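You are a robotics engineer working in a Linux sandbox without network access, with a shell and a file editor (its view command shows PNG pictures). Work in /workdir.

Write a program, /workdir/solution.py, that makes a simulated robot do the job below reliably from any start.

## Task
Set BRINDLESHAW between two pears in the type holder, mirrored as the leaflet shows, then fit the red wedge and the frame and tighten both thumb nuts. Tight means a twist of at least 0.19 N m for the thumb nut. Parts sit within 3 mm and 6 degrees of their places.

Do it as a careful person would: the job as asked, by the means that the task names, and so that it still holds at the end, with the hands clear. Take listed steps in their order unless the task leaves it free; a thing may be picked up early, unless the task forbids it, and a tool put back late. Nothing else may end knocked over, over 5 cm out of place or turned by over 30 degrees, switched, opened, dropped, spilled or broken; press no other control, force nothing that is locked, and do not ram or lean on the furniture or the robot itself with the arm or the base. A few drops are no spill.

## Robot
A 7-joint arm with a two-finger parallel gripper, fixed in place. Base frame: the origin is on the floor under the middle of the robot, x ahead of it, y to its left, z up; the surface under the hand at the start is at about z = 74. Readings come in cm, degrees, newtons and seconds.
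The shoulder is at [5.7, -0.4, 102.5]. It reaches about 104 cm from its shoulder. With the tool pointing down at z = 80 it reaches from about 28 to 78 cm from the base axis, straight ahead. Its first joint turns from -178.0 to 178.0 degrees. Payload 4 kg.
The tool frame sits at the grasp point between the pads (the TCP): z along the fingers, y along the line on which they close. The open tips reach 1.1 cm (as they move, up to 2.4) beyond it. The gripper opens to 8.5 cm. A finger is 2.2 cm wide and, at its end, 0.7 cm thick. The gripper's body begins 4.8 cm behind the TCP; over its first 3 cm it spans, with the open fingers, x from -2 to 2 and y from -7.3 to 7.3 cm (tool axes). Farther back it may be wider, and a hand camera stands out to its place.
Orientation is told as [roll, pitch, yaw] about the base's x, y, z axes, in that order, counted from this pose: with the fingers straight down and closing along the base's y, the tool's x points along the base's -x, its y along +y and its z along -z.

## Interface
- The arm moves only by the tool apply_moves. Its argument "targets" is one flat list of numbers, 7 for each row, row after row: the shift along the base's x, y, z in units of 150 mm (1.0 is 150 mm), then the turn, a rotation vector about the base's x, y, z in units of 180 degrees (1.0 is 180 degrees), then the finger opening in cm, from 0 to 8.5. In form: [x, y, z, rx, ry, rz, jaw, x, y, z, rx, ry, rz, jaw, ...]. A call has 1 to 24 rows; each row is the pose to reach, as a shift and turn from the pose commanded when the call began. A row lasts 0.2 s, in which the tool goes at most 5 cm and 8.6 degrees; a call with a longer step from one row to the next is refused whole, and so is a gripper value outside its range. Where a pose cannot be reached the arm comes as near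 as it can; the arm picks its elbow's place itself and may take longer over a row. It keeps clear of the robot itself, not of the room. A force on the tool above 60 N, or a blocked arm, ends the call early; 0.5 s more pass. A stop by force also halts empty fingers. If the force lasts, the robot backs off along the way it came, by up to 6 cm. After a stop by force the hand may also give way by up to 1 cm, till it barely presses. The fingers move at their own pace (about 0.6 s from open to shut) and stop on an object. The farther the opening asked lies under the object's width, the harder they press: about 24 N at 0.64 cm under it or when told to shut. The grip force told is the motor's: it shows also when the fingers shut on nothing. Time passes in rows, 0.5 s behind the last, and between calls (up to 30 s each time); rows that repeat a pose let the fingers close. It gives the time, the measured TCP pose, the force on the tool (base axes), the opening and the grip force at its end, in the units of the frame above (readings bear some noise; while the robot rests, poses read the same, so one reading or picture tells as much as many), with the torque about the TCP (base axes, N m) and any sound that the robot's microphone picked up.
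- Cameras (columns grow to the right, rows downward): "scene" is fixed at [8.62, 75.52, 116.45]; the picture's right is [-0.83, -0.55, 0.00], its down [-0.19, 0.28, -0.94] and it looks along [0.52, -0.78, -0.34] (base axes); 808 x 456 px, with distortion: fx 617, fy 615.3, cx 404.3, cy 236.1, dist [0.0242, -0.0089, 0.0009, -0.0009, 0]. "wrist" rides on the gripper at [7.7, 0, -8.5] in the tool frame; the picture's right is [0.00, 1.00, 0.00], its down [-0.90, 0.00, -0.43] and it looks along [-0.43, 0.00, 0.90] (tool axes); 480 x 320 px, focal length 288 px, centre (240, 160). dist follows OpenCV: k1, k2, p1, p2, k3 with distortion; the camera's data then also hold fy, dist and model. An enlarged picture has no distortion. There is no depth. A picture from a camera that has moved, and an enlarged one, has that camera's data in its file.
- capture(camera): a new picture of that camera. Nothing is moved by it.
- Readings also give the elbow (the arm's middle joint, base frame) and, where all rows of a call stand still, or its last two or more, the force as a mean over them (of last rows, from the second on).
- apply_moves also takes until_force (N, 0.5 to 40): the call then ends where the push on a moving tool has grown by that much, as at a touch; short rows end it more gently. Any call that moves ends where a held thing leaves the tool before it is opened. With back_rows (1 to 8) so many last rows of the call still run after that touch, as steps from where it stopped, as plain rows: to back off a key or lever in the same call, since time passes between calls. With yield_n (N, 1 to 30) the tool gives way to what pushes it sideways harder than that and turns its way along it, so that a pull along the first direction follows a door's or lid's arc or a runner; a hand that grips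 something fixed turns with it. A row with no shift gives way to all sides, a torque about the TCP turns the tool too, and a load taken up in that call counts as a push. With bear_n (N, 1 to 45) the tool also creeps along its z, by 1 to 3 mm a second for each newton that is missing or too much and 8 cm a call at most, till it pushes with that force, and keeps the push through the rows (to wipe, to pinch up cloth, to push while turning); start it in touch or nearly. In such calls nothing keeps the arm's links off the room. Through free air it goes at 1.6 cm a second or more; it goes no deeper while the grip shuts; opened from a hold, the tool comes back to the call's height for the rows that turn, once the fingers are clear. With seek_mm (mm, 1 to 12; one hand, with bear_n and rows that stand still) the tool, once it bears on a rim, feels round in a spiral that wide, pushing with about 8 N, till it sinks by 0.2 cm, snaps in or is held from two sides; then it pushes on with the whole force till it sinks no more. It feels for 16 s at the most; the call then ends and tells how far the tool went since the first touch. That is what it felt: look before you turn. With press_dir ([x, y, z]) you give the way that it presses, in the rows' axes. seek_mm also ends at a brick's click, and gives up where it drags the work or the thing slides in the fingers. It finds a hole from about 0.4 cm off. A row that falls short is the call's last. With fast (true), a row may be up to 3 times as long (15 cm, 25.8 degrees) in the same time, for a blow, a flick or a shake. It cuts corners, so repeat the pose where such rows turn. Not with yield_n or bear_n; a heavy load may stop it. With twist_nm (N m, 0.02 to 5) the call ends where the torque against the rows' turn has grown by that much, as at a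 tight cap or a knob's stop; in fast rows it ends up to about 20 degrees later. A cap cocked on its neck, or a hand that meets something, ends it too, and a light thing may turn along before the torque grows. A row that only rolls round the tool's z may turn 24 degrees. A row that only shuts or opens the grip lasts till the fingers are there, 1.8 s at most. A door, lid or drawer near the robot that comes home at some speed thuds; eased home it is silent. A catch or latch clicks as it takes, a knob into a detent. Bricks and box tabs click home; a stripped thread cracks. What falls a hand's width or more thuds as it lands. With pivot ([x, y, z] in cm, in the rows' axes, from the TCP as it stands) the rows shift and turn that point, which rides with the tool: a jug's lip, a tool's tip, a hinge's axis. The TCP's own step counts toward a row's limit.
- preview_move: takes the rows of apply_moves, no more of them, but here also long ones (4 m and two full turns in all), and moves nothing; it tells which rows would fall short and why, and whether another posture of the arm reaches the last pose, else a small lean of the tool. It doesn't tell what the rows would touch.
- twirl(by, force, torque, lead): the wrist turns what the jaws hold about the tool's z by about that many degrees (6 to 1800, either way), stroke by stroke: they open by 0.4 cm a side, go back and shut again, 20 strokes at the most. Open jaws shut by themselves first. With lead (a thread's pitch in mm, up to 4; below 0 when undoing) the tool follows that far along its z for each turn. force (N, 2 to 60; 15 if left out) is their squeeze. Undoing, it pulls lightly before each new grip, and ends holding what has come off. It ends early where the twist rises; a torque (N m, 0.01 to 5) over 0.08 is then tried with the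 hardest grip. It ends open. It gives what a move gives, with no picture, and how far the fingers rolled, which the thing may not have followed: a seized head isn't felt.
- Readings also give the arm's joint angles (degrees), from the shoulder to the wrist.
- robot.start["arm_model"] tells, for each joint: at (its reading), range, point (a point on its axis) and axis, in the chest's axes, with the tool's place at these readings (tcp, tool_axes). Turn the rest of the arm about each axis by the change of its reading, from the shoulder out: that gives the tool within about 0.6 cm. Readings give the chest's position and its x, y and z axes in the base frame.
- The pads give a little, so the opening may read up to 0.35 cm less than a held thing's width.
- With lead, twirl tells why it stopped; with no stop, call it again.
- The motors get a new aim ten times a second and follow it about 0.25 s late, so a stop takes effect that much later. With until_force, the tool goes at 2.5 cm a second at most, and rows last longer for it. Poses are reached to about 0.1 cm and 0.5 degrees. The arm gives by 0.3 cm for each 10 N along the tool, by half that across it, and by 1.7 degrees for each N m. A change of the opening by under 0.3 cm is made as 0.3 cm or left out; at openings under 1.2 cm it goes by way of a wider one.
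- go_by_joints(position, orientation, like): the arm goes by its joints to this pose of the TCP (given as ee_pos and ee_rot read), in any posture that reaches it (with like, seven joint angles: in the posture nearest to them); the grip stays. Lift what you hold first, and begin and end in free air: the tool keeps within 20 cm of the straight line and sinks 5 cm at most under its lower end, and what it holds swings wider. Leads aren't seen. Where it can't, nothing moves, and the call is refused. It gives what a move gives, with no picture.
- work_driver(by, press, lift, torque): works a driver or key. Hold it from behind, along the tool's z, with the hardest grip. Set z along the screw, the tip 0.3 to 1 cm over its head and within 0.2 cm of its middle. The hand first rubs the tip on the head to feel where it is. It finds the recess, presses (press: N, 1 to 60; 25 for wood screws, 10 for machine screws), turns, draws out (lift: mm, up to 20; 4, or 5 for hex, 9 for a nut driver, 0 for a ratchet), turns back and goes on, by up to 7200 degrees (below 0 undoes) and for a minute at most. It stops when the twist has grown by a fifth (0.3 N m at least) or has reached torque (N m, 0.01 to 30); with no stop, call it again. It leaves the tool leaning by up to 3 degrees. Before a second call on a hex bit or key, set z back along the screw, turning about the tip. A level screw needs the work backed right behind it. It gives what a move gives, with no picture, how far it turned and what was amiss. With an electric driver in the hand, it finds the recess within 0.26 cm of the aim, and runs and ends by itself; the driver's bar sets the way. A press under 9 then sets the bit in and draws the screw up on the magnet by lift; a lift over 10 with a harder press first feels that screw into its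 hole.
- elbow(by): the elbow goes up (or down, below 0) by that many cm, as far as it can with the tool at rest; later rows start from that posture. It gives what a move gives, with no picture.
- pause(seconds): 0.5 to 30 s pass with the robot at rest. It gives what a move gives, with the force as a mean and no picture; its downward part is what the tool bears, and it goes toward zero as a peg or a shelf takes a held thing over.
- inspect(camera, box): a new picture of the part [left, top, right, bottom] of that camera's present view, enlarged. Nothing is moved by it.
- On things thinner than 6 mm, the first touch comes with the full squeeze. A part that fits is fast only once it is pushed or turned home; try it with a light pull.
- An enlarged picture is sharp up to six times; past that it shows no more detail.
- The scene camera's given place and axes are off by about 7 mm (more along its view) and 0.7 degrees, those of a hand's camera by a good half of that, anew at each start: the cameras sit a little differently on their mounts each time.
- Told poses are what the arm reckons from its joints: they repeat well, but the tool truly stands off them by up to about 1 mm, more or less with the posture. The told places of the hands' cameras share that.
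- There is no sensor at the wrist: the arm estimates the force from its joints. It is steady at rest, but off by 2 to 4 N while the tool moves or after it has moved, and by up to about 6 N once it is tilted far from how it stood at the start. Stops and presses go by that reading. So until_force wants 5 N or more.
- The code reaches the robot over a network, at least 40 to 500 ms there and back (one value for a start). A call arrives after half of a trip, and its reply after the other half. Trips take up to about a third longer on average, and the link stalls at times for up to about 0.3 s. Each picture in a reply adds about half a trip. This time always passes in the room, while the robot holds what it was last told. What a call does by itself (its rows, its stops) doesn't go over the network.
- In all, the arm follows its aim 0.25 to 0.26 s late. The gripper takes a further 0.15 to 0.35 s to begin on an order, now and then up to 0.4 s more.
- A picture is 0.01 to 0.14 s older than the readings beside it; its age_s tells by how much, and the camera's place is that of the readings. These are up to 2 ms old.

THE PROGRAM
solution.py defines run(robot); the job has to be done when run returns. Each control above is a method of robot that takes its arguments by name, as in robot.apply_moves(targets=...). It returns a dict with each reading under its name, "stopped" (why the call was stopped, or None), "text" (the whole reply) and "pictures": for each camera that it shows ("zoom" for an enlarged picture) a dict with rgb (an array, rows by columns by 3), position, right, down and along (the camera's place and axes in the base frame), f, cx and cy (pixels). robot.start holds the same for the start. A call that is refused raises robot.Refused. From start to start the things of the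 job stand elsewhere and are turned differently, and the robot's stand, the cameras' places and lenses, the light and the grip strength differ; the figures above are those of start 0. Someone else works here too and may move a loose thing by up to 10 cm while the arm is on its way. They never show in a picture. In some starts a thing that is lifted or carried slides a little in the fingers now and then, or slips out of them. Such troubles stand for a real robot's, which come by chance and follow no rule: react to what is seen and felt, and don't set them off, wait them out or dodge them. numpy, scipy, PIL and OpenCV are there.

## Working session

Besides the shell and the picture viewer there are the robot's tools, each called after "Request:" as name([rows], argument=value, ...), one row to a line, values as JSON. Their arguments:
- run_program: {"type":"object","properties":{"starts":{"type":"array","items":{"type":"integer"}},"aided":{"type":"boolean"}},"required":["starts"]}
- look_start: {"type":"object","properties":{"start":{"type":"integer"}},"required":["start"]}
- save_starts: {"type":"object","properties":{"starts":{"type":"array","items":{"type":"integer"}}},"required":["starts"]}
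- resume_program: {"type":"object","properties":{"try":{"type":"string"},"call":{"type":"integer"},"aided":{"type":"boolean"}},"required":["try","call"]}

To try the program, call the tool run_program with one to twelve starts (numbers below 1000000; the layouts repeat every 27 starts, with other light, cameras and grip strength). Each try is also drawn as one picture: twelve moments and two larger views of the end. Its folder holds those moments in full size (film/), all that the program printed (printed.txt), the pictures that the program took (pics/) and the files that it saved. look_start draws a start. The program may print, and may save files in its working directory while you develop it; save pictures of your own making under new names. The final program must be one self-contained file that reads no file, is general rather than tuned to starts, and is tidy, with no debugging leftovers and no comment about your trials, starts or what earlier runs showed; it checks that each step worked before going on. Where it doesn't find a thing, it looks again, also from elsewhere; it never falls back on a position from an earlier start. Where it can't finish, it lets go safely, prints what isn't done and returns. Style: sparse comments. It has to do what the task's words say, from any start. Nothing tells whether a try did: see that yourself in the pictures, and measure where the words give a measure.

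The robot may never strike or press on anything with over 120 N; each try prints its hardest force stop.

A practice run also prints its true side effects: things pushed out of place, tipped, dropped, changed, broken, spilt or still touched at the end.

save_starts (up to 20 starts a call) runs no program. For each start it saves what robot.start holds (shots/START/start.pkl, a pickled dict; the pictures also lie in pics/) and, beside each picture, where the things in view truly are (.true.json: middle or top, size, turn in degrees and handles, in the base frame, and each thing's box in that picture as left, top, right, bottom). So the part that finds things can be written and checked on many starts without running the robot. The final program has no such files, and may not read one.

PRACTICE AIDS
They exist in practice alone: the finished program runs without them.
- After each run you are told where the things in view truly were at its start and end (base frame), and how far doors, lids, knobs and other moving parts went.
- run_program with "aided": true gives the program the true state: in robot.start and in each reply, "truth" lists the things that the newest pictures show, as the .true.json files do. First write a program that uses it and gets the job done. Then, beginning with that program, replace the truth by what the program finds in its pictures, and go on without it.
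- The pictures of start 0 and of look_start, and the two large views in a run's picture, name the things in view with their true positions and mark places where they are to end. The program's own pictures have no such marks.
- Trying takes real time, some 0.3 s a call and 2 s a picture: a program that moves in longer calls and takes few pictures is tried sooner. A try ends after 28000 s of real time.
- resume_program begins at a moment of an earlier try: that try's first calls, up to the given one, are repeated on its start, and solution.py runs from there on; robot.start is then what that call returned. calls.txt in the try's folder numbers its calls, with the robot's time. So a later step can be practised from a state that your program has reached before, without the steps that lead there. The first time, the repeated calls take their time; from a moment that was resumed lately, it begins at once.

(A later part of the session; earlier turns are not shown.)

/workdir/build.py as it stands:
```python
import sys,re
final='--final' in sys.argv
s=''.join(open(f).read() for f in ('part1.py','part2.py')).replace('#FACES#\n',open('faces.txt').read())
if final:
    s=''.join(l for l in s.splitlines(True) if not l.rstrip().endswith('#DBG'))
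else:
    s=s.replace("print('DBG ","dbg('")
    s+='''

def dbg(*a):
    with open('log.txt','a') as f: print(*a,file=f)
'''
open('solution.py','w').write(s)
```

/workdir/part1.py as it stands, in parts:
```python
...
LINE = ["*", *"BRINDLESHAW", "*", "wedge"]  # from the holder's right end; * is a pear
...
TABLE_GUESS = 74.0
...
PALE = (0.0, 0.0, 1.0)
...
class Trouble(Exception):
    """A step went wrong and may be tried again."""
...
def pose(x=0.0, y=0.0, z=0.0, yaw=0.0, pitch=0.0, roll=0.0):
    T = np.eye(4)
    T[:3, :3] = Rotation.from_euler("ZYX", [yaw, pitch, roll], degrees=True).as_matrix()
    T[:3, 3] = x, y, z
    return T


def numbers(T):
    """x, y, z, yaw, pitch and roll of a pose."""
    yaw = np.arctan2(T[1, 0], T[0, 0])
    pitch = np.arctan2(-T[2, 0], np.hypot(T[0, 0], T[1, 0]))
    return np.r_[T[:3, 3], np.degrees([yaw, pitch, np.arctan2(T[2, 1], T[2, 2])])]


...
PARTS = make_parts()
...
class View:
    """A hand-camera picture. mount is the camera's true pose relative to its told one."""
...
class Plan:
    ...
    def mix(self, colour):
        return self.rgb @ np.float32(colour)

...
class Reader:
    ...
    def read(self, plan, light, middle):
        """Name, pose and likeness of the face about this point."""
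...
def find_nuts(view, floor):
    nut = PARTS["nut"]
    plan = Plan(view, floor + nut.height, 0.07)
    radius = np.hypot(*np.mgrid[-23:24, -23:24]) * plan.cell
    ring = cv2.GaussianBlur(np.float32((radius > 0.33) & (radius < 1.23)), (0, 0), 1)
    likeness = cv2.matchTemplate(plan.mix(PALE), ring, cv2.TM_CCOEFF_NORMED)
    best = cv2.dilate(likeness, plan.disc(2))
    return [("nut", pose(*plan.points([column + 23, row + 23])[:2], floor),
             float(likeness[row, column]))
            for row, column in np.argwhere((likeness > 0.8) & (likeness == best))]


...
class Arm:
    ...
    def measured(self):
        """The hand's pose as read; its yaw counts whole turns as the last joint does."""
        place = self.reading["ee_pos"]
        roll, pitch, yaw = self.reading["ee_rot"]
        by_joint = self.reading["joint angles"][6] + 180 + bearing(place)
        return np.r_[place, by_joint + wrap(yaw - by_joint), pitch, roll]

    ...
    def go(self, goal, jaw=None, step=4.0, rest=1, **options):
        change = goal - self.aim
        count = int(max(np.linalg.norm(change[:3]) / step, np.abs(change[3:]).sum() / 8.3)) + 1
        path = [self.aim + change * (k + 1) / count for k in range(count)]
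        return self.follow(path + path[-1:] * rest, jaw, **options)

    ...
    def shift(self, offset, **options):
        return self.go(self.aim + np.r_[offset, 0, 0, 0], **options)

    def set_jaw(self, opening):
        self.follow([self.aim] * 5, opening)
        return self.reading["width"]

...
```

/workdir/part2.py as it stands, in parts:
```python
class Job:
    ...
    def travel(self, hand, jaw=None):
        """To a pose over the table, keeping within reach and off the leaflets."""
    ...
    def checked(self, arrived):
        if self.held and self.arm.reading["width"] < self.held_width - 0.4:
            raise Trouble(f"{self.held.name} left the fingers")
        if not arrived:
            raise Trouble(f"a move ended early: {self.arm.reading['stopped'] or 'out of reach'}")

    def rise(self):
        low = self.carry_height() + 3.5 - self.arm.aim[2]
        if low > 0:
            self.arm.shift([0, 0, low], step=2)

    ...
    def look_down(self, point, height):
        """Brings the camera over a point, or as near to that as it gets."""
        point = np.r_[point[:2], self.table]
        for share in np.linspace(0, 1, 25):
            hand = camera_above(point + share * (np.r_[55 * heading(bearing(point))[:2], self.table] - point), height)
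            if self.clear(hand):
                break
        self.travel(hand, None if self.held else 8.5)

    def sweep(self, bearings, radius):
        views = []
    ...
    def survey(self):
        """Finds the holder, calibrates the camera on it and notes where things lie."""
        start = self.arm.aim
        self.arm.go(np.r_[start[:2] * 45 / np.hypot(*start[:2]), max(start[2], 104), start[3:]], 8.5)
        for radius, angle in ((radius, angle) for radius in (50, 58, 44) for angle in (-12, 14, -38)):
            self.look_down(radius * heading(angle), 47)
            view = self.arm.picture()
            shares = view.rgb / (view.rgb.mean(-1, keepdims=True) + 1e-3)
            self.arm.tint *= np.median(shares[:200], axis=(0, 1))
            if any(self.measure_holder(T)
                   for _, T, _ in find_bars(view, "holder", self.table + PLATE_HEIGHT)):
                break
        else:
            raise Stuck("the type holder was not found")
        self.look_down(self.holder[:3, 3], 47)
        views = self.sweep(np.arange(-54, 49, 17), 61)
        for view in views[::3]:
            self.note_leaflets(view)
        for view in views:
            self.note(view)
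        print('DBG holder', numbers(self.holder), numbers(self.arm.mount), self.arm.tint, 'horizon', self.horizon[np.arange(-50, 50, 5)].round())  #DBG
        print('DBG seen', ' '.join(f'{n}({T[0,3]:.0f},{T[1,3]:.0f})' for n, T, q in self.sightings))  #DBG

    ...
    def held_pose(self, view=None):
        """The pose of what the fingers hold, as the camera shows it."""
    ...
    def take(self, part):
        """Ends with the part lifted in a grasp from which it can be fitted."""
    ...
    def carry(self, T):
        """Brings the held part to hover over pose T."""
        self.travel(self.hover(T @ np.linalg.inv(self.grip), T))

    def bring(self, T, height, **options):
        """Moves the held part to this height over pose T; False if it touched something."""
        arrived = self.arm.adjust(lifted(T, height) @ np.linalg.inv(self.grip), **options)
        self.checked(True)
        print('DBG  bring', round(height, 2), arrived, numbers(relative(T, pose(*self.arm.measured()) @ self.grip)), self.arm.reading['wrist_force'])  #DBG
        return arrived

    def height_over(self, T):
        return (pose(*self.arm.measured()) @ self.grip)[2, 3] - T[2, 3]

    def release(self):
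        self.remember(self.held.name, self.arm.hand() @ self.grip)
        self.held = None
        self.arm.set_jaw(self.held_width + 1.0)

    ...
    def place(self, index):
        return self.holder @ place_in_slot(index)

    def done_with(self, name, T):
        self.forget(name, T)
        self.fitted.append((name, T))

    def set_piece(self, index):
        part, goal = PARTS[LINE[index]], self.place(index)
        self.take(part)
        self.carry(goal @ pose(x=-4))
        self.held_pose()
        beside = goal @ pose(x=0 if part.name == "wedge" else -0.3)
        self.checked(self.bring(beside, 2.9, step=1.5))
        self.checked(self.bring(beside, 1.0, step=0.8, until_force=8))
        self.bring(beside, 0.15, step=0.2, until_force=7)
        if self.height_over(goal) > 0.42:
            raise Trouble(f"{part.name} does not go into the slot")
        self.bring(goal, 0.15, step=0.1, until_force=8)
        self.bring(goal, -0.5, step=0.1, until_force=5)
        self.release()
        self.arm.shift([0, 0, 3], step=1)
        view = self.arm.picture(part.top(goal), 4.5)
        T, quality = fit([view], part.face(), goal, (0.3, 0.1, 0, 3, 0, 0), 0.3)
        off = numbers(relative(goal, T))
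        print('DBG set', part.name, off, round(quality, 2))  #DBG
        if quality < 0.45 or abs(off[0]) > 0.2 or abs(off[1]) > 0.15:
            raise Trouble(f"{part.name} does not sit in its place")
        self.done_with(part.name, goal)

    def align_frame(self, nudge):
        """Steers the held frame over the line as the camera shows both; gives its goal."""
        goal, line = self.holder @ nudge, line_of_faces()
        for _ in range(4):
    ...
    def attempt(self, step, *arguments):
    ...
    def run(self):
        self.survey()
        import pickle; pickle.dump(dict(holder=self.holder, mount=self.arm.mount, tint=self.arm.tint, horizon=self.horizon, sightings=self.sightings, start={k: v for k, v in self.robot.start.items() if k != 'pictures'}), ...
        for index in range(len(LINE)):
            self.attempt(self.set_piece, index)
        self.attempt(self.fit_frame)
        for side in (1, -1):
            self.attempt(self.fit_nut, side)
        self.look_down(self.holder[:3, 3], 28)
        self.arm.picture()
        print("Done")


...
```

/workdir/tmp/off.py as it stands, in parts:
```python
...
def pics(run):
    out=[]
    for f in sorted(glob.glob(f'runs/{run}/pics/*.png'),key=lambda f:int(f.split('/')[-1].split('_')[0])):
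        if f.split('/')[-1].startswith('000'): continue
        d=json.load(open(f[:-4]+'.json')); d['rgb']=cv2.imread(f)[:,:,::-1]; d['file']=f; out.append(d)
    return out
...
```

Request:
run_program(starts=[18,2])

```text
start 18: the program ran to its end; ended at 106 s after 30 calls; force stops 0; side effects: none; picture: runs/020_start18/film.png
truly, at the start (base frame, cm): pear ornament middle [50.0, 29.5, 75.6], turned 115.0 degrees; letter b type middle [56.8, 25.2, 75.6], turned 23.0 degrees; letter r type middle [50.2, -31.7, 75.6], turned -109.0 degrees; letter i type middle [44.4, 28.3, 75.6], turned -82.0 degrees; letter n type middle [52.6, -44.2, 75.6], turned 88.0 degrees; letter d type middle [45.6, 22.7, 75.6], turned -80.0 degrees; letter l type middle [48.7, -37.2, 75.6], turned 155.0 degrees; letter e type middle [54.1, -38.7, 75.6], turned -100.0 degrees; letter s type middle [51.2, 24.0, 75.6], turned -68.0 degrees; letter h type middle [54.3, 36.3, 75.6], turned -89.0 degrees; letter a type middle [43.2, 33.9, 75.6], turned -164.0 degrees; letter w type middle [48.8, 35.1, 75.6], turned -91.0 degrees; pear ornament middle [47.1, -42.6, 75.6], turned -102.0 degrees; locking wedge middle [43.2, -35.6, 75.4], turned -16.0 degrees; locking frame middle [62.2, -2.1, 75.7], turned -96.0 degrees; thumb nut middle [68.2, 19.2, 74.5], turned 112.0 degrees
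truly, at the end (base frame, cm): pear ornament middle [50.0, 29.5, 75.6], turned 115.0 degrees; letter b type middle [56.8, 25.2, 75.6], turned 23.0 degrees; letter r type middle [50.2, -31.7, 75.6], turned -109.0 degrees; letter i type middle [44.4, 28.3, 75.6], turned -82.0 degrees; letter n type middle [52.6, -44.2, 75.6], turned 88.0 degrees; letter l type middle [48.7, -37.2, 75.6], turned 155.0 degrees; letter e type middle [54.1, -38.7, 75.6], turned -100.0 degrees; letter h type middle [54.3, 36.3, 75.6], turned -89.0 degrees; letter a type middle [43.2, 33.9, 75.6], turned -164.0 degrees; letter w type middle [48.8, 35.1, 75.6], turned -91.0 degrees; pear ornament middle [47.1, -42.6, 75.6], turned -102.0 degrees; locking wedge middle [43.2, -35.6, 75.4], turned -16.0 degrees; locking frame middle [62.2, -2.1, 75.7], turned -96.0 degrees; thumb nut middle [68.2, 19.2, 74.5], turned 112.0 degrees; thumb nut middle [70.4, -25.9, 74.5], turned -95.0 degrees; type leaflet middle [85.1, 24.8, 87.3], turned -92.0 degrees
start [123.4 -43.1  85.6  96.4  43.   88.3 139. ] [ 22.5 -23.  133.7] [ 45.9  -2.  102.2 359.9   0.   -0.1] 0.0
time_s: 8.0
ee_pos: [45.0, -0.02, 105.99]
ee_rot: [-0.2, 0.1, 180.0]
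wrist_force: [1.0, 0.1, 3.4]
ft_torque: [-0.07, 0.13, 0.19]
width: 8.53
grasp_force: 0.1
joint angles: [-2.7, 11.4, -2.9, 91.1, 0.4, 77.4, -0.2]
elbow: [14.31, -0.9, 143.7]
chest position: [-0.01, -0.0, 102.47]
chest axes: [[1.0, 0.0, 0.0], [0.0, 1.0, 0.0], [0.0, 0.0, 1.0]]
gbj [-2.7 11.4 -2.9 91.1  0.4 77.4 -0.2] [ 14.3  -0.9 143.7] [ 45.   -0.  106.  180.    0.1  -0.2] 8.0
[55, 28] [  9.6  52.6 -40.6  76.   35.4  64.1  65.8] [ 38.8   4.8 128.4] [ 55.   28.1  84.  300.1  -0.3  -0.1] 15.0
[51, -15] [-43.7  43.2 -40.9  96.7  34.1  53.2  79. ] [ 26.1 -20.2 133.5] [ 51.  -14.9  84.  269.7  -0.1   0.1] 25.4
[48, -35] [-30.1  44.2  17.5  81.6 -14.5  56.8 -49.1] [ 31.2 -15.3 132.5] [ 48.  -35.   84.   80.   -0.2   0.3] 34.3
[51, -10] [  0.6  35.4  19.9 100.6 -15.5  46.9 -63.5] [ 30.6  -0.3 136.6] [ 51.  -10.   84.   89.9   0.    0.3] 42.0
[41, -10] [-21.6  25.8  -7.6 118.6   6.2  36.1  -5.4] [ 22.8  -7.2 140.4] [ 41.  -10.   84.  164.8  -0.1   0.3] 47.8
[70, 30] [  26.6   69.2    8.6   25.1   -8.2   85.9 -103. ] [ 41.4  17.1 117.3] [70.1 30.  84.1 99.9 -0.1  0. ] 55.6
[55, 28] [  7.   54.5 -46.5  76.   40.1  66.2  62.7] [ 39.8   3.4 127.3] [ 55.   28.   84.  299.9   0.1  -0.1] 64.0
[51, -15] [-46.8  45.4 -46.9  96.7  39.   55.5  75.5] [ 25.7 -22.1 132.4] [ 51.  -14.9  84.  270.1   0.1   0.1] 74.4
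[48, -35] [-34.4  43.7  10.   81.6  -8.6  55.8 -53.5] [ 29.7 -16.9 132.8] [ 48.  -35.   84.   79.9  -0.4   0.1] 83.4
[51, -10] [ -5.2  34.6  11.1 100.6  -8.6  45.8 -69.4] [ 29.9  -2.7 137. ] [ 51.  -10.   84.   90.2   0.1   0.2] 91.0
[41, -10] [-26.9  26.5 -14.6 118.4  11.2  36.4 -10.3] [ 22.4  -8.9 140.2] [ 41.   -9.9  84.  165.   -0.1   0.2] 96.8
[70, 30] [  24.9   69.4    0.1   24.9   -0.4   85.7 -105. ] [ 41.9  16.1 117.3] [70.  30.  84.  99.9 -0.3  0.1] 104.8
elbow [  24.9   69.4    0.1   24.9   -0.4   85.7 -104.9] [ 41.9  16.1 117.3] [70.  30.  84.  99.9 -0.3  0.1] 105.8
time_s: 105.8
ee_pos: [70.05, 30.04, 84.01]
ee_rot: [0.1, -0.3, 99.9]
wrist_force: [0.0, -0.2, 0.9]
ft_torque: [0.07, 0.1, 0.02]
width: 8.53
grasp_force: 0.1
joint angles: [24.9, 69.4, 0.1, 24.9, -0.4, 85.7, -104.9]
elbow: [41.89, 16.1, 117.29]
out of reach, approached as far as the arm can: row 1
chest position: [-0.01, -0.0, 102.47]
chest axes: [[1.0, 0.0, 0.0], [0.0, 1.0, 0.0], [0.0, 0.0, 1.0]]

start 2: the program ran to its end; ended at 102 s after 30 calls; force stops 0; side effects: none; picture: runs/020_start2/film.png
truly, at the start (base frame, cm): pear ornament middle [59.0, 25.0, 75.6], turned 78.0 degrees; letter b type middle [61.7, 17.4, 75.6], turned -14.0 degrees; letter r type middle [48.3, -34.0, 75.6], turned -105.0 degrees; letter i type middle [53.8, 27.4, 75.6], turned -120.0 degrees; letter n type middle [51.3, -46.4, 75.6], turned 91.0 degrees; letter d type middle [51.4, 22.2, 75.6], turned -118.0 degrees; letter l type middle [47.0, -39.6, 75.6], turned 159.0 degrees; letter e type middle [52.6, -40.8, 75.6], turned -97.0 degrees; letter s type middle [56.5, 19.8, 75.6], turned -106.0 degrees; letter h type middle [66.6, 27.7, 75.6], turned -126.0 degrees; letter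 a type middle [56.3, 32.5, 75.6], turned 158.0 degrees; letter w type middle [61.4, 30.1, 75.6], turned -128.0 degrees; pear ornament middle [45.8, -45.2, 75.6], turned -99.0 degrees; locking wedge middle [41.5, -38.3, 75.4], turned -13.0 degrees; locking frame middle [61.1, -8.1, 75.7], turned -92.0 degrees; thumb nut middle [69.7, 0.2, 74.5], turned -44.0 degrees
truly, at the end (base frame, cm): pear ornament middle [59.0, 25.0, 75.6], turned 78.0 degrees; letter b type middle [61.7, 17.4, 75.6], turned -14.0 degrees; letter r type middle [48.3, -34.0, 75.6], turned -105.0 degrees; letter i type middle [53.8, 27.4, 75.6], turned -120.0 degrees; letter n type middle [51.3, -46.4, 75.6], turned 91.0 degrees; letter d type middle [51.4, 22.2, 75.6], turned -118.0 degrees; letter l type middle [47.0, -39.6, 75.6], turned 159.0 degrees; letter e type middle [52.6, -40.8, 75.6], turned -97.0 degrees; letter s type middle [56.5, 19.8, 75.6], turned -106.0 degrees; letter h type middle [66.6, 27.7, 75.6], turned -126.0 degrees; letter a type middle [56.3, 32.5, 75.6], turned 158.0 degrees; letter w type middle [61.4, 30.1, 75.6], turned -128.0 degrees; pear ornament middle [45.8, -45.2, 75.6], turned -99.0 degrees; locking wedge middle [41.5, -38.3, 75.4], turned -13.0 degrees; locking frame middle [61.1, -8.1, 75.7], turned -92.0 degrees; thumb nut middle [69.7, 0.2, 74.5], turned -44.0 degrees
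start [-43.8  33.7 -81.7  79.7  33.5  93.8 146.3] [ 21.7 -16.6 137.8] [ 47.6   1.2 109.4 359.9  -0.2   0. ] 0.0
time_s: 8.3
ee_pos: [44.99, 0.01, 105.97]
ee_rot: [0.0, -0.3, -179.9]
wrist_force: [-1.7, -1.7, -1.4]
ft_torque: [0.31, -0.24, -0.06]
width: 8.51
grasp_force: 0.1
joint angles: [-4.9, 11.8, -5.9, 90.7, 1.2, 77.8, -1.1]
elbow: [14.43, -1.3, 143.72]
chest position: [-0.01, -0.0, 102.48]
chest axes: [[1.0, 0.0, 0.0], [0.0, 1.0, 0.0], [0.0, 0.0, 1.0]]
gbj [-4.9 11.8 -5.9 90.7  1.2 77.8 -1.1] [ 14.4  -1.3 143.7] [ 45.    0.  106.  180.1  -0.3   0. ] 8.3
[55, 28] [  8.8  52.9 -41.7  76.   35.6  64.4  65.6] [ 39.    4.4 128.2] [ 55.   28.   84.  299.8   0.3  -0.1] 15.0
[51, -15] [-44.1  43.3 -41.2  96.4  33.7  53.4  80. ] [ 26.  -20.4 133.4] [ 51.  -15.   84.  270.1   0.4   0.1] 24.9
[48, -35] [-29.   44.1  18.9  82.1 -15.4  56.2 -48.5] [ 31.5 -14.8 132.5] [ 48.  -35.   84.   80.    0.3   0.1] 33.5
[51, -10] [  0.4  35.2  19.4 100.8 -14.9  46.6 -64.1] [ 30.5  -0.4 136.7] [ 51.  -10.1  84.   89.8   0.3   0.2] 40.9
[41, -10] [-21.7  25.6  -7.5 118.8   5.7  35.7  -4.9] [ 22.6  -7.2 140.4] [ 41.  -10.   84.  164.8   0.2   0.1] 46.4
[70, 30] [  26.9   69.     9.4   25.6   -8.4   85.6 -103. ] [ 41.3  17.3 117.5] [70.  29.9 84.1 99.9  0.4 -0.1] 53.9
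[55, 28] [  7.1  54.1 -45.7  76.3  39.3  65.6  63.3] [ 39.7   3.5 127.5] [ 55.   28.   84.  300.    0.2   0.1] 62.1
[51, -15] [-47.2  45.9 -47.6  96.   39.1  56.4  75.4] [ 25.8 -22.4 132.1] [ 51.  -15.   84.  269.9   0.4  -0.2] 72.0
[48, -35] [-33.2  43.6  11.7  81.9  -9.6  55.5 -53. ] [ 30.  -16.4 132.9] [ 48.  -35.   84.   79.8   0.2   0.1] 80.5
[51, -10] [ -4.5  34.7  12.2 100.7  -9.5  45.7 -68.7] [ 29.9  -2.4 137. ] [ 51.  -10.   84.   90.    0.1   0.1] 87.9
[41, -10] [-27.1  26.3 -14.3 118.7  10.4  35.9  -9.4] [ 22.2  -8.9 140.3] [ 41.  -10.   84.  164.8   0.2  -0.2] 93.4
[70, 30] [  25.5   69.5    1.5   24.5   -0.9   86.1 -105.2] [ 41.8  16.5 117.2] [70.  30.  84.  99.8  0.6  0. ] 101.0
elbow [  25.5   69.5    1.5   24.5   -0.9   86.1 -105.1] [ 41.8  16.5 117.2] [70.  30.  84.1 99.8  0.6  0. ] 101.9
time_s: 101.9
ee_pos: [70.03, 30.0, 84.06]
ee_rot: [0.0, 0.6, 99.8]
wrist_force: [-3.7, -0.7, -0.4]
ft_torque: [0.18, -0.63, 0.14]
width: 8.51
grasp_force: 0.1
joint angles: [25.5, 69.5, 1.5, 24.5, -0.9, 86.1, -105.1]
elbow: [41.82, 16.5, 117.2]
out of reach, approached as far as the arm can: row 1
chest position: [-0.01, -0.0, 102.48]
chest axes: [[1.0, 0.0, 0.0], [0.0, 1.0, 0.0], [0.0, 0.0, 1.0]]
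```

```bash
cd /workdir && python3 - <<'E'
import re
p=open('part1.py').read()
p=p.replace('''    likeness = cv2.matchTemplate(plan.mix(PALE), ring, cv2.TM_CCOEFF_NORMED)
    best =''','''    likeness = cv2.matchTemplate(plan.mix(PALE), ring, cv2.TM_CCOEFF_NORMED)
    likeness *= cv2.matchTemplate(plan.mix(PALE), ring, cv2.TM_CCOEFF) > 20 * ring.size * ring.var()
    best =''')
p=p.replace('''    def set_jaw(self, opening):''','''    def unfold(self):
        """Takes up the posture that the rest reckons with: elbow on top, joints mid-range."""
        try:
            self.reading = self.robot.go_by_joints(
                position=[45, 0, TABLE_GUESS + 32], orientation=[0, 0, 180], like=[0, 12, 0, 90, 0, 78, 0])
        except self.robot.Refused:
            self.raise_elbow()
        self.aim = self.measured()

    def raise_elbow(self):
        if abs(self.reading["joint angles"][2]) > 12:
            self.reading = self.robot.elbow(by=20)
            print('DBG elbow', self.reading['joint angles'], self.measured() - self.aim)  #DBG

    def set_jaw(self, opening):''')
open('part1.py','w').write(p)

p=open('part2.py').read()
p=p.replace('''        self.travel(hand, None if self.held else 8.5)
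''','''        self.travel(hand, None if self.held else 8.5)
        self.arm.raise_elbow()
''')
p=p.replace('''        start = self.arm.aim
        self.arm.go(np.r_[start[:2] * 45 / np.hypot(*start[:2]), max(start[2], 104), start[3:]], 8.5)
''','''        self.arm.unfold()
''')
old=p[p.index("        self.take(part)\n        self.carry(goal @ pose(x=-4))"):p.index("        self.bring(goal, 0.15, step=0.1, until_force=8)")]
new='''        self.take(part)
        for aside in (0, 0.08, -0.08, 0.16, -0.16):
            goal = self.place(index) @ pose(y=aside)
            self.carry(goal @ pose(x=-4))
            self.held_pose()
            beside = goal @ pose(x=0 if part.name == "wedge" else -0.3)
            self.checked(self.bring(beside, 2.9, step=1.5))
            self.checked(self.bring(beside, 1.0, step=0.8, until_force=8))
            if self.bring(beside, 0.15, step=0.2, until_force=12) or self.height_over(goal) < 0.35:
                break
            print('DBG BLOCKED')  #DBG
            self.rise()
        else:
            raise Trouble(f"{part.name} does not go into the slot")
'''
p=p.replace(old,new)
p=p.replace('''        part, goal = PARTS[LINE[index]], self.place(index)
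''','''        part = PARTS[LINE[index]]
''')
p=p.replace('''        self.bring(goal, -0.5, step=0.1, until_force=5)
        self.release()
        self.arm.shift([0, 0, 3], step=1)
''','''        self.bring(goal, -0.5, step=0.1, until_force=7)
        self.release()
        self.arm.shift([0, 0, 3], step=1)
        goal = self.place(index)
''')
p=p.replace('''        self.done_with(part.name, goal)

    def align''','''        self.done_with(part.name, goal)
        if quality > 0.8:
            self.holder = self.holder @ pose(y=0.4 * off[1])

    def align''')
p=p.replace("        self.survey()\n        import","        self.attempt(self.survey)\n        import")
open('part2.py','w').write(p)
E
python3 build.py && python3 - <<'E'
import sys; sys.path.insert(0,'tmp')
from off import *
S=pickle.load(open('runs/019_start4/state.pkl','rb'))
for d in pics('019_start4')[12:40]:
    v=View(d,S['mount'],S['tint'])
    if v.focal>400: print(d['file'][-14:],[(numbers(T)[:2],round(q,2)) for _,T,q in find_nuts(v,74)])
E
```

```text
s/035_zoom.png []
s/040_zoom.png []
s/041_zoom.png []
s/044_zoom.png []
s/045_zoom.png []
s/049_zoom.png [(array([76.4 , 18.84]), 0.98)]
s/050_zoom.png []
s/053_zoom.png [(array([78.9 , -7.43]), 0.97)]
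s/054_zoom.png []
s/057_zoom.png []
s/059_zoom.png []
s/062_zoom.png []
s/063_zoom.png []
s/066_zoom.png []
s/067_zoom.png []
s/071_zoom.png []
s/073_zoom.png []
s/081_zoom.png []
s/091_zoom.png []
s/093_zoom.png []
s/096_zoom.png []
```

Request:
run_program(starts=[2,4,5,6,8,10])

```text
start 2: the program ran to its end; ended at 1000 s after 411 calls; force stops 0; side effects: none; picture: runs/021_start2/film.png
truly, at the start (base frame, cm): pear ornament middle [59.0, 25.0, 75.6], turned 78.0 degrees; letter b type middle [61.7, 17.4, 75.6], turned -14.0 degrees; letter r type middle [48.3, -34.0, 75.6], turned -105.0 degrees; letter i type middle [53.8, 27.4, 75.6], turned -120.0 degrees; letter n type middle [51.3, -46.4, 75.6], turned 91.0 degrees; letter d type middle [51.4, 22.2, 75.6], turned -118.0 degrees; letter l type middle [47.0, -39.6, 75.6], turned 159.0 degrees; letter e type middle [52.6, -40.8, 75.6], turned -97.0 degrees; letter s type middle [56.5, 19.8, 75.6], turned -106.0 degrees; letter h type middle [66.6, 27.7, 75.6], turned -126.0 degrees; letter a type middle [56.3, 32.5, 75.6], turned 158.0 degrees; letter w type middle [61.4, 30.1, 75.6], turned -128.0 degrees; pear ornament middle [45.8, -45.2, 75.6], turned -99.0 degrees; locking wedge middle [41.5, -38.3, 75.4], turned -13.0 degrees; locking frame middle [61.1, -8.1, 75.7], turned -92.0 degrees; thumb nut middle [69.7, 0.2, 74.5], turned -44.0 degrees
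truly, at the end (base frame, cm): pear ornament middle [51.5, -19.7, 77.2], turned -90.0 degrees; letter b type middle [51.5, -18.3, 77.2], turned -90.0 degrees; letter r type middle [51.5, -16.7, 77.2], turned -90.0 degrees; letter i type middle [51.5, -15.4, 77.2], turned -90.0 degrees; letter n type middle [51.5, -14.2, 77.2], turned -90.0 degrees; letter d type middle [51.5, -12.7, 77.2], turned -90.0 degrees; letter l type middle [51.5, -11.2, 77.2], turned -90.0 degrees; letter e type middle [51.5, -9.8, 77.2], turned -90.0 degrees; letter s type middle [51.5, -8.4, 77.2], turned -90.0 degrees; letter h type middle [51.5, -6.8, 77.2], turned -90.0 degrees; letter a type middle [51.5, -5.3, 77.2], turned -90.0 degrees; letter w type middle [51.5, -3.3, 77.2], turned -90.0 degrees; pear ornament middle [51.5, -1.5, 77.2], turned -90.0 degrees; locking wedge middle [51.5, -0.1, 77.0], turned -90.0 degrees; locking frame middle [51.6, -10.1, 76.9], turned -90.0 degrees; thumb nut middle [51.5, -24.0, 77.7], turned 29.0 degrees
Done

start 4: the program ran to its end; ended at 1077 s after 477 calls; force stops 0; side effects: none; picture: runs/021_start4/film.png
truly, at the start (base frame, cm): pear ornament middle [58.3, 34.1, 75.6], turned 137.0 degrees; letter b type middle [66.2, 32.6, 75.6], turned 45.0 degrees; letter r type middle [56.2, -29.2, 75.6], turned -130.0 degrees; letter i type middle [53.5, 30.9, 75.6], turned -60.0 degrees; letter n type middle [53.9, -41.7, 75.6], turned 67.0 degrees; letter d type middle [56.7, 26.2, 75.6], turned -58.0 degrees; letter l type middle [52.8, -33.7, 75.6], turned 134.0 degrees; letter e type middle [57.3, -37.2, 75.6], turned -121.0 degrees; letter s type middle [61.5, 29.4, 75.6], turned -46.0 degrees;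 letter h type middle [59.8, 42.1, 75.6], turned -67.0 degrees; letter a type middle [50.3, 35.7, 75.6], turned -142.0 degrees; letter w type middle [55.1, 38.9, 75.6], turned -69.0 degrees; pear ornament middle [49.3, -38.3, 75.6], turned -123.0 degrees; locking wedge middle [48.2, -30.3, 75.4], turned -37.0 degrees; locking frame middle [68.9, 1.0, 75.7], turned -91.0 degrees; thumb nut middle [76.4, 18.8, 74.5], turned -169.0 degrees
truly, at the end (base frame, cm): pear ornament middle [56.5, 8.5, 77.2], turned -90.0 degrees; letter b type middle [56.5, -8.3, 77.2], turned -90.0 degrees; letter r type middle [56.5, -6.7, 77.2], turned -90.0 degrees; letter i type middle [56.5, -5.4, 77.2], turned -90.0 degrees; letter n type middle [56.5, -4.2, 77.2], turned -90.0 degrees; letter d type middle [56.5, -2.7, 77.2], turned -90.0 degrees; letter l type middle [56.5, -1.2, 77.2], turned -90.0 degrees; letter e type middle [56.5, 0.2, 77.2], turned -90.0 degrees; letter s type middle [56.5, 1.7, 77.2], turned -90.0 degrees; letter h type middle [56.5, 3.2, 77.2], turned -90.0 degrees; letter a type middle [56.5, 4.8, 77.2], turned -90.0 degrees; letter w type middle [56.5, 6.7, 77.2], turned -90.0 degrees; pear ornament middle [56.5, -9.8, 77.2], turned -90.0 degrees; locking wedge middle [56.5, 9.8, 77.0], turned -90.0 degrees; locking frame middle [56.6, -0.1, 76.9], turned -90.0 degrees; thumb nut middle [56.5, 14.0, 77.7], turned -44.0 degrees
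Trying again: a move ended early: stopped in row 3: the force on the tool changed by as much as was asked; the commanded pose now lies on the row's line, as far along as the tool got
Trying again: the fingers did not close on nut
Done

start 5: the program ran to its end; ended at 240 s after 216 calls; force stops 0; side effects: none; picture: runs/021_start5/film.png
truly, at the start (base frame, cm): pear ornament middle [52.7, 33.5, 75.6], turned 85.0 degrees; letter b type middle [56.4, 26.3, 75.6], turned -7.0 degrees; letter r type middle [59.4, -30.7, 75.6], turned -85.0 degrees; letter i type middle [47.3, 35.3, 75.6], turned -112.0 degrees; letter n type middle [66.6, -41.3, 75.6], turned 111.0 degrees; letter d type middle [45.5, 29.9, 75.6], turned -111.0 degrees; letter l type middle [60.2, -36.4, 75.6], turned 179.0 degrees; letter e type middle [65.8, -35.6, 75.6], turned -77.0 degrees; letter s type middle [51.0, 28.1, 75.6], turned -99.0 degrees; letter h type middle [59.9, 37.2, 75.6], turned -119.0 degrees; letter a type middle [49.1, 40.7, 75.6], turned 165.0 degrees; letter w type middle [54.5, 38.9, 75.6], turned -121.0 degrees; pear ornament middle [60.9, -42.0, 75.6], turned -79.0 degrees; locking wedge middle [54.5, -37.1, 75.4], turned 7.0 degrees; locking frame middle [67.4, 2.1, 75.7], turned -81.0 degrees; thumb nut middle [76.6, 17.3, 74.5], turned 22.0 degrees
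truly, at the end (base frame, cm): pear ornament middle [52.7, 33.5, 75.6], turned 85.0 degrees; letter b type middle [56.5, -8.2, 77.2], turned -90.0 degrees; letter r type middle [62.3, -20.0, 74.8], turned -159.0 degrees; letter i type middle [47.3, 35.3, 75.6], turned -112.0 degrees; letter n type middle [66.6, -41.3, 75.6], turned 111.0 degrees; letter d type middle [45.5, 29.9, 75.6], turned -111.0 degrees; letter l type middle [60.2, -36.4, 75.6], turned 179.0 degrees; letter e type middle [65.8, -35.6, 75.6], turned -77.0 degrees; letter s type middle [51.0, 28.1, 75.6], turned -99.0 degrees; letter h type middle [59.9, 37.2, 75.6], turned -119.0 degrees; letter a type middle [49.1, 40.7, 75.6], turned 165.0 degrees; letter w type middle [54.5, 38.9, 75.6], turned -121.0 degrees; pear ornament middle [56.5, -9.7, 77.2], turned -90.0 degrees; locking wedge middle [54.5, -37.1, 75.4], turned 7.0 degrees; locking frame middle [67.4, 2.1, 75.7], turned -81.0 degrees; thumb nut middle [76.6, 17.3, 74.5], turned 22.0 degrees
Trying again: R left the fingers
Not finished: R was not found

start 6: the program ran to its end; ended at 1149 s after 555 calls; force stops 0; side effects: none; picture: runs/021_start6/film.png
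truly, at the start (base frame, cm): pear ornament middle [54.7, 21.4, 75.6], turned 83.0 degrees; letter b type middle [58.0, 14.1, 75.6], turned -10.0 degrees; letter r type middle [48.9, -43.2, 75.6], turned -56.0 degrees; letter i type middle [49.4, 23.4, 75.6], turned -115.0 degrees; letter n type middle [60.3, -49.0, 75.6], turned 140.0 degrees; letter d type middle [47.4, 18.1, 75.6], turned -113.0 degrees; letter l type middle [52.3, -47.8, 75.6], turned -152.0 degrees; letter e type middle [56.9, -44.4, 75.6], turned -48.0 degrees; letter s type middle [52.7, 16.1, 75.6], turned -101.0 degrees; letter h type middle [62.0, 24.8, 75.6], turned -122.0 degrees; letter a type middle [51.4, 28.8, 75.6], turned 163.0 degrees; letter w type middle [56.7, 26.8, 75.6], turned -124.0 degrees; pear ornament middle [55.7, -52.4, 75.6], turned -50.0 degrees; locking wedge middle [47.7, -51.2, 75.4], turned 36.0 degrees; locking frame middle [63.1, -13.1, 75.7], turned -94.0 degrees; thumb nut middle [70.0, -0.4, 74.5], turned -111.0 degrees
truly, at the end (base frame, cm): pear ornament middle [51.5, -19.7, 77.2], turned -90.0 degrees; letter b type middle [51.5, -18.2, 77.2], turned -90.0 degrees; letter r type middle [51.5, -16.7, 77.2], turned -90.0 degrees; letter i type middle [51.5, -15.4, 77.2], turned -90.0 degrees; letter n type middle [51.5, -14.2, 77.2], turned -90.0 degrees; letter d type middle [51.5, -12.7, 77.2], turned -90.0 degrees; letter l type middle [51.5, -11.2, 77.2], turned -90.0 degrees; letter e type middle [51.5, -9.9, 77.2], turned -90.0 degrees; letter s type middle [51.5, -8.2, 77.2], turned -90.0 degrees; letter h type middle [51.5, -6.7, 77.2], turned -90.0 degrees; letter a type middle [51.5, -5.1, 77.2], turned -90.0 degrees; letter w type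 middle [51.5, -3.2, 77.2], turned -90.0 degrees; pear ornament middle [51.5, -1.4, 77.2], turned -90.0 degrees; locking wedge middle [51.5, -0.1, 77.0], turned 90.0 degrees; locking frame middle [51.6, -10.1, 76.9], turned -90.0 degrees; thumb nut middle [51.5, -24.0, 77.7], turned 15.0 degrees
Done

start 8: the program ran to its end; ended at 1000 s after 414 calls; force stops 0; side effects: none; picture: runs/021_start8/film.png
truly, at the start (base frame, cm): pear ornament middle [46.7, 24.9, 75.6], turned 100.0 degrees; letter b type middle [52.1, 18.9, 75.6], turned 8.0 degrees; letter r type middle [51.1, -31.4, 75.6], turned -113.0 degrees; letter i type middle [41.0, 25.1, 75.6], turned -97.0 degrees; letter n type middle [52.5, -44.1, 75.6], turned 84.0 degrees; letter d type middle [40.7, 19.4, 75.6], turned -95.0 degrees; letter l type middle [49.2, -36.8, 75.6], turned 151.0 degrees; letter e type middle [54.5, -38.8, 75.6], turned -104.0 degrees; letter s type middle [46.4, 19.2, 75.6], turned -83.0 degrees; letter h type middle [52.6, 30.3, 75.6], turned -104.0 degrees; letter a type middle [41.2, 30.8, 75.6], turned -179.0 degrees; letter w type middle [46.9, 30.5, 75.6], turned -106.0 degrees; pear ornament middle [47.2, -42.1, 75.6], turned -106.0 degrees; locking wedge middle [43.8, -34.8, 75.4], turned -21.0 degrees; locking frame middle [64.0, 0.0, 75.7], turned -92.0 degrees; thumb nut middle [72.6, 10.2, 74.5], turned -90.0 degrees
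truly, at the end (base frame, cm): pear ornament middle [51.5, -14.7, 77.2], turned -90.0 degrees; letter b type middle [51.5, -13.3, 77.2], turned -90.0 degrees; letter r type middle [51.5, -11.6, 77.2], turned -90.0 degrees; letter i type middle [51.5, -10.4, 77.2], turned -90.0 degrees; letter n type middle [51.5, -9.1, 77.2], turned 90.0 degrees; letter d type middle [51.5, -7.6, 77.2], turned -90.0 degrees; letter l type middle [51.5, -6.1, 77.2], turned -90.0 degrees; letter e type middle [51.5, -4.7, 77.2], turned -90.0 degrees; letter s type middle [51.5, -3.3, 77.2], turned -90.0 degrees; letter h type middle [51.5, -1.8, 77.2], turned -90.0 degrees; letter a type middle [51.5, -0.2, 77.2], turned -90.0 degrees; letter w type middle [51.5, 1.8, 77.2], turned -90.0 degrees; pear ornament middle [51.5, 3.6, 77.2], turned -90.0 degrees; locking wedge middle [51.5, 4.8, 77.0], turned -90.0 degrees; locking frame middle [51.5, -4.9, 76.9], turned -90.0 degrees; thumb nut middle [51.5, -19.0, 77.7], turned 118.0 degrees
Done

start 10: the program ran to its end; ended at 1042 s after 436 calls; force stops 0; side effects: none; picture: runs/021_start10/film.png
truly, at the start (base frame, cm): pear ornament middle [48.5, 32.4, 75.6], turned 100.0 degrees; letter b type middle [53.9, 26.4, 75.6], turned 8.0 degrees; letter r type middle [50.2, -30.8, 75.6], turned -106.0 degrees; letter i type middle [42.8, 32.7, 75.6], turned -97.0 degrees; letter n type middle [53.0, -43.2, 75.6], turned 90.0 degrees; letter d type middle [42.5, 27.0, 75.6], turned -95.0 degrees; letter l type middle [48.9, -36.3, 75.6], turned 158.0 degrees; letter e type middle [54.4, -37.7, 75.6], turned -98.0 degrees; letter s type middle [48.2, 26.7, 75.6], turned -83.0 degrees; letter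 h type middle [54.4, 37.8, 75.6], turned -104.0 degrees; letter a type middle [43.1, 38.4, 75.6], turned -179.0 degrees; letter w type middle [48.8, 38.1, 75.6], turned -106.0 degrees; pear ornament middle [47.5, -41.9, 75.6], turned -100.0 degrees; locking wedge middle [43.3, -35.0, 75.4], turned -14.0 degrees; locking frame middle [62.1, -4.1, 75.7], turned -94.0 degrees; thumb nut middle [70.3, 14.3, 74.5], turned -101.0 degrees
truly, at the end (base frame, cm): pear ornament middle [51.5, -14.7, 77.2], turned -90.0 degrees; letter b type middle [51.5, -13.2, 77.2], turned -90.0 degrees; letter r type middle [51.5, -11.6, 77.2], turned -90.0 degrees; letter i type middle [51.5, -10.4, 77.2], turned -90.0 degrees; letter n type middle [51.5, -9.2, 77.2], turned -90.0 degrees; letter d type middle [51.5, -7.6, 77.2], turned -90.0 degrees; letter l type middle [51.5, -6.2, 77.2], turned -90.0 degrees; letter e type middle [51.5, -4.8, 77.2], turned -90.0 degrees; letter s type middle [51.5, -3.3, 77.2], turned -90.0 degrees; letter h type middle [51.5, -1.8, 77.2], turned -90.0 degrees; letter a type middle [51.5, -0.2, 77.2], turned -90.0 degrees; letter w type middle [51.5, 1.8, 77.2], turned -90.0 degrees; pear ornament middle [51.5, 3.6, 77.2], turned -90.0 degrees; locking wedge middle [51.5, 4.8, 77.0], turned -90.0 degrees; locking frame middle [51.5, -5.1, 76.9], turned -90.0 degrees; thumb nut middle [51.5, -19.0, 77.7], turned 15.0 degrees
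Done
```

```bash
cd /workdir && grep -A1 "way up" runs/021_start*/log.txt | cut -c1-150; grep -B6 -A8 TROUBLE runs/021_start4/log.txt | cut -c1-260; grep -B6 -A8 TROUBLE runs/021_start5/log.txt | cut -c1-260; grep -h -E "SLID|BLOCKED|blocked|not seen|failed" runs/021_start*/log.txt; grep -h twirl runs/021_start[28]/log.txt | cut -c1-200
```

```text
runs/021_start10/log.txt:way up [3.14 1.43]
runs/021_start10/log.txt-examine N [ 53.01 -43.06  74.29  90.18  -0.     0.  ] 1.0
--
runs/021_start10/log.txt:way up [ 1.41 12.8 ]
runs/021_start10/log.txt-examine S [ 48.14  26.66  74.36 -83.53  -0.     0.  ] 0.99
--
runs/021_start2/log.txt:way up [2.08 3.94]
runs/021_start2/log.txt-examine N [ 51.36 -46.46  74.35  91.18  -0.     0.  ] 0.9
--
runs/021_start2/log.txt:way up [ 1.32 13.02]
runs/021_start2/log.txt-examine S [  56.61   19.78   74.36 -105.97   -0.      0.  ] 1.0
--
runs/021_start4/log.txt:way up [1.71 3.55]
runs/021_start4/log.txt-examine N [ 53.93 -41.65  74.37  67.02  -0.     0.  ] 0.98
--
runs/021_start4/log.txt:way up [ 1.41 12.86]
runs/021_start4/log.txt-examine S [ 61.53  29.4   74.38 -46.39  -0.     0.  ] 0.99
--
runs/021_start6/log.txt:way up [3.14 1.41]
runs/021_start6/log.txt-examine N [ 60.29 -49.    74.4  140.    -0.     0.  ] 0.85
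--
runs/021_start6/log.txt:way up [3.23 1.66]
runs/021_start6/log.txt-examine N [  40.54  -10.03   73.93 -148.71   -0.      0.  ] 0.85
--
runs/021_start6/log.txt:way up [ 1.43 12.99]
runs/021_start6/log.txt-examine S [  52.7    16.06   74.31 -101.22   -0.      0.  ] 1.0
--
runs/021_start8/log.txt:way up [2.32 2.22]
runs/021_start8/log.txt-examine N [ 52.52 -44.12  74.33 -96.18  -0.     0.  ] 1.0
--
runs/021_start8/log.txt:way up [ 1.39 12.74]
runs/021_start8/log.txt-examine S [ 46.41  19.13  74.34 -82.95  -0.     0.  ] 1.0
 bring 1.0 True [ 0.05  0.03  1.09 -0.09 -0.23 -0.21] [-0.3, -0.2, 4.2]
 bring 0.15 False [ 0.04  0.04  1.09 -0.09 -0.23 -0.11] [0.3, 0.4, 3.1]
BLOCKED
held wedge [-0.38  0.01 -0.58 -0.32 -0.81 -0.1 ] 0.81 tight 0.73 SLID 496.0
 bring 2.9 True [-0.03  0.01  2.77 -0.4  -0.14 -0.02] [-0.5, -0.9, 0.2]
 bring 1.0 False [-0.02 -0.01  1.63 -0.4  -0.14 -0.02] [-0.6, -0.5, 1.8]
TROUBLE a move ended early: stopped in row 3: the force on the tool changed by as much as was asked; the commanded pose now lies on the row's line, as far along as the tool got 499.5 [56.62 10.01 81.57 90.3   0.6   0.2 ] ['chest axes: [[1.0, 0.0, 0.0], [0.0, 1
held wedge [ 0.13 -0.01  0.07  0.82 -0.32  0.07] 0.84 tight 0.79  503.7
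 bring 1.0 True [-0.04 -0.01  0.96  0.32 -0.26  0.15] [1.2, -0.3, -0.2]
 bring -0.5 True [ 0.01 -0.04 -0.45  0.31  0.04 -0.15] [-0.9, -0.8, 1.3]
elbow [16.9, 9.3, 19.8, 140.2, -36.9, 6.9, 38.0] [ 0.08 -0.01  0.    0.29 -0.1   0.  ]
crowding [0.1 0.1 0.1 0.1 0.1 0.1]
examine wedge [ 45.96  -0.03  74.15 179.45  -0.     0.  ] 1.0
crowding [0.1 0.1 0.1 0.1 0.1 0.1]
gripped wedge 2.01 45.1 True [ 45.33  -0.03  77.41 179.45   0.     0.  ] [-1.7, -0.7, 1.7] 522.9
--
 bring -0.5 False [-0.04  0.03  0.01  0.23  0.39  0.12] [0.0, -1.6, -0.8]
elbow [11.0, 9.1, 12.7, 140.5, -26.1, 5.5, 26.8] [ 0.   -0.    0.03  0.21  0.2   0.2 ]
crowding [0.1 0.1 0.1 0.1 0.1 0.1 0.1 0.1 0.1 0.1 0.1 0.1 0.1 0.1 0.1 0.1 0.1 0.1 0.1 0.1 0.1 0.1]
examine nut [45.59  0.02 73.96  0.   -0.    0.  ] 1.0
crowding [0.1 0.1 0.1 0.1 0.1 0.1 0.1 0.1 0.1 0.1 0.1 0.1 0.1 0.1 0.1 0.1 0.1 0.1 0.1 0.1 0.1 0.1]
gripped nut 1.75 0.1 True [ 45.59   0.02  76.59 180.03   0.     0.  ] [-0.2, -0.3, 2.4] 606.8
TROUBLE the fingers did not close on nut 606.8 [ 45.59   0.02  76.59 180.03   0.     0.  ] ['chest position: [0.0, 0.01, 102.48]', 'chest axes: [[1.0, 0.0, 0.0], [0.0, 1.0, 0.0], [0.0, 0.0, 1.0]]']
elbow [10.8, 9.2, 12.2, 140.3, -22.7, 5.6, 23.1] [-0.    0.04  0.    0.17  0.1   0.2 ]
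crowding [0.1 0.1 0.1 0.1 0.1 0.1 0.1 0.1 0.1 0.1 0.1 0.1 0.1 0.1 0.1 0.1 0.1 0.1 0.1 0.1 0.1 0.1 0.1]
examine nut [46.51  6.93 73.98  0.   -0.    0.  ] 1.0
crowding [0.1 0.1 0.1 0.1 0.1 0.1 0.1 0.1 0.1 0.1 0.1 0.1 0.1 0.1 0.1 0.1 0.1 0.1 0.1 0.1 0.1 0.1 0.1]
gripped nut 2.58 44.8 True [ 46.51   6.93  76.61 188.47   0.     0.  ] [-0.6, -0.2, 0.7] 620.4
held nut [ 0.06 -0.01 -0.02  0.    0.07  0.02] 0.98 tight 0.93  625.2
 bring 1.4 True [ 0.03 -0.01  1.4  -0.31 -0.04 -0.06] [-0.4, -0.9, 1.7]
 bring 0.2 False [-0.    0.04  0.63 -0.21 -0.04 -0.06] [-1.6, -1.6, 1.7]
set B [-0.07  0.    0.    0.16 -0.    0.  ] 1.0
elbow [-21.6, 31.6, 14.1, 102.0, -24.5, 23.3, 25.2] [-0.05 -0.01 -0.01 -0.    0.1  -0.2 ]
crowding [0.1 0.1 0.1 0.1 0.1 0.1 0.1 0.1]
examine R [ 59.39 -30.78  74.31 -85.17  -0.     0.  ] 0.88
crowding [0.1 0.1 0.1 0.1 0.1 0.1 0.1 0.1]
gripped R 2.0 22.8 True [ 59.36 -30.4   77.56 274.83   0.     0.  ] [0.5, -0.4, 0.5] 154.3
TROUBLE R left the fingers 157.8 [ 57.25 -10.17  82.62 271.4    0.     0.2 ] ['chest axes: [[1.0, 0.0001, 0.0], [-0.0001, 1.0, 0.0], [0.0, 0.0, 1.0]]', 'stopped in row 6: the held thing left the tool; the commanded pose is now the measured one']
not seen from above R [ 57.27 -10.55  79.36 -88.6    0.     0.2 ]
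elbow [6.7, 9.8, 22.7, 105.3, -8.8, 40.6, 9.8] [-0.02 -0.05 -0.05 -0.06 -0.1  -0.1 ]
elbow [-42.1, 14.3, 25.2, 86.6, -13.4, 55.8, 16.6] [-0.08 -0.02 -0.03  0.2   0.1  -0.1 ]
elbow [-28.5, 12.0, 17.8, 88.9, -9.1, 54.5, 11.8] [ 0.02 -0.02 -0.03  0.    0.1  -0.2 ]
elbow [23.9, 12.3, -14.6, 88.6, 7.6, 54.3, -9.7] [-0.01 -0.05  0.01 -0.1   0.    0.2 ]
elbow [37.4, 14.7, -21.9, 86.1, 11.5, 55.5, -14.3] [-0.01 -0.02  0.02 -0.4  -0.1  -0.2 ]
elbow [32.5, -4.0, -22.2, 105.6, 1.6, 52.7, -7.5] [-0.04 -0.02 -0.02  0.   -0.   -0.2 ]
elbow [23.6, -6.1, -12.1, 107.7, 1.1, 52.5, -5.2] [-0.06 -0.1  -0.01  0.1   0.3   0.1 ]
examine failed B [53.79 26.38 74.35 10.   -0.    0.  ] 1 0.0
held frame [-0.04  0.    0.24 -0.1  -1.45 -0.15] 0.98 tight 0.86 SLID 555.5
held wedge [ 0.28  0.16 -0.28 -0.35 -0.64  0.01] 0.58 tight 0.52 SLID 496.9
BLOCKED
held wedge [-0.38  0.01 -0.58 -0.32 -0.81 -0.1 ] 0.81 tight 0.73 SLID 496.0
held frame [-0.06 -0.04  0.14 -0.28 -0.96 -0.08] 0.97 tight 0.89 SLID 557.0
not seen from above R [ 57.27 -10.55  79.36 -88.6    0.     0.2 ]
examine failed H [  62.06   24.75   74.37 -120.     -0.      0.  ] 1 0.0457516339869281
held H [ 0.13 -0.09  0.08 -0.26 -3.3   0.05] 0.99 tight 0.84 SLID 453.2
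twirl {'by': 1080, 'force': 15, 'torque': 0.15, 'lead': 1.0} 830.0 None [ 51.44 -23.97  80.02 -54.9   -0.5   -0.5 ]
twirl {'by': 1080, 'force': 15, 'torque': 0.15, 'lead': 1.0} 890.0 None [ 51.49 -24.01  79.85 -45.2   -0.1   -0.2 ]
twirl {'by': 1080, 'force': 15, 'torque': 0.15, 'lead': 1.0} 219.0 the twist at the wrist rose to the torque asked for [ 51.48 -23.97  79.84 139.1   -0.7    0.3 ]
twirl {'by': 120, 'force': 60, 'torque': 0.4} 120.0 None [ 51.53 -24.02  79.69  19.3   -0.1    0.1 ]
twirl {'by': 90, 'force': 60, 'torque': 0.22} 28.0 the twist at the wrist rose to the torque asked for [ 51.59 -24.05  79.7   -9.6   -0.2   -0.1 ]
twirl {'by': 1080, 'force': 15, 'torque': 0.15, 'lead': 1.0} 830.0 None [ 51.46   3.99  80.09 -25.9   -0.4    0.2 ]
twirl {'by': 1080, 'force': 15, 'torque': 0.15, 'lead': 1.0} 900.0 None [ 51.46   4.01  79.77 -25.8    0.5   -0.2 ]
twirl {'by': 1080, 'force': 15, 'torque': 0.15, 'lead': 1.0} 219.0 the twist at the wrist rose to the torque asked for [ 51.52   4.06  79.72 166.7    0.     0.3 ]
twirl {'by': 120, 'force': 60, 'torque': 0.4} 41.0 the twist at the wrist rose to the torque asked for [ 51.48   4.03  79.74 160.8   -0.1    0.1 ]
twirl {'by': 1080, 'force': 15, 'torque': 0.15, 'lead': 1.0} 830.0 None [ 51.5  -19.01  80.07 -50.3   -0.6   -0.1 ]
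twirl {'by': 1080, 'force': 15, 'torque': 0.15, 'lead': 1.0} 720.0 None [ 51.5  -19.11  79.98 -50.1    0.4    0.8 ]
twirl {'by': 1080, 'force': 15, 'torque': 0.15, 'lead': 1.0} 399.0 the twist at the wrist rose to the torque asked for [ 51.48 -19.01  79.77 143.1    0.2    0.6 ]
twirl {'by': 120, 'force': 60, 'torque': 0.4} 11.0 the twist at the wrist rose to the torque asked for [ 51.47 -19.04  79.77 118.3   -0.2   -0.1 ]
twirl {'by': 1080, 'force': 15, 'torque': 0.15, 'lead': 1.0} 830.0 None [ 51.45   9.    80.13 -20.9    0.4    0.4 ]
twirl {'by': 1080, 'force': 15, 'torque': 0.15, 'lead': 1.0} 900.0 None [ 51.5    9.    79.96 -21.1    0.9    0.1 ]
twirl {'by': 1080, 'force': 15, 'torque': 0.15, 'lead': 1.0} 218.0 the twist at the wrist rose to the torque asked for [ 51.5    8.99  79.74 175.4    0.1    0.3 ]
twirl {'by': 120, 'force': 60, 'torque': 0.4} 38.0 the twist at the wrist rose to the torque asked for [ 51.48   8.99  79.68 127.    -0.3   -0.1 ]
```

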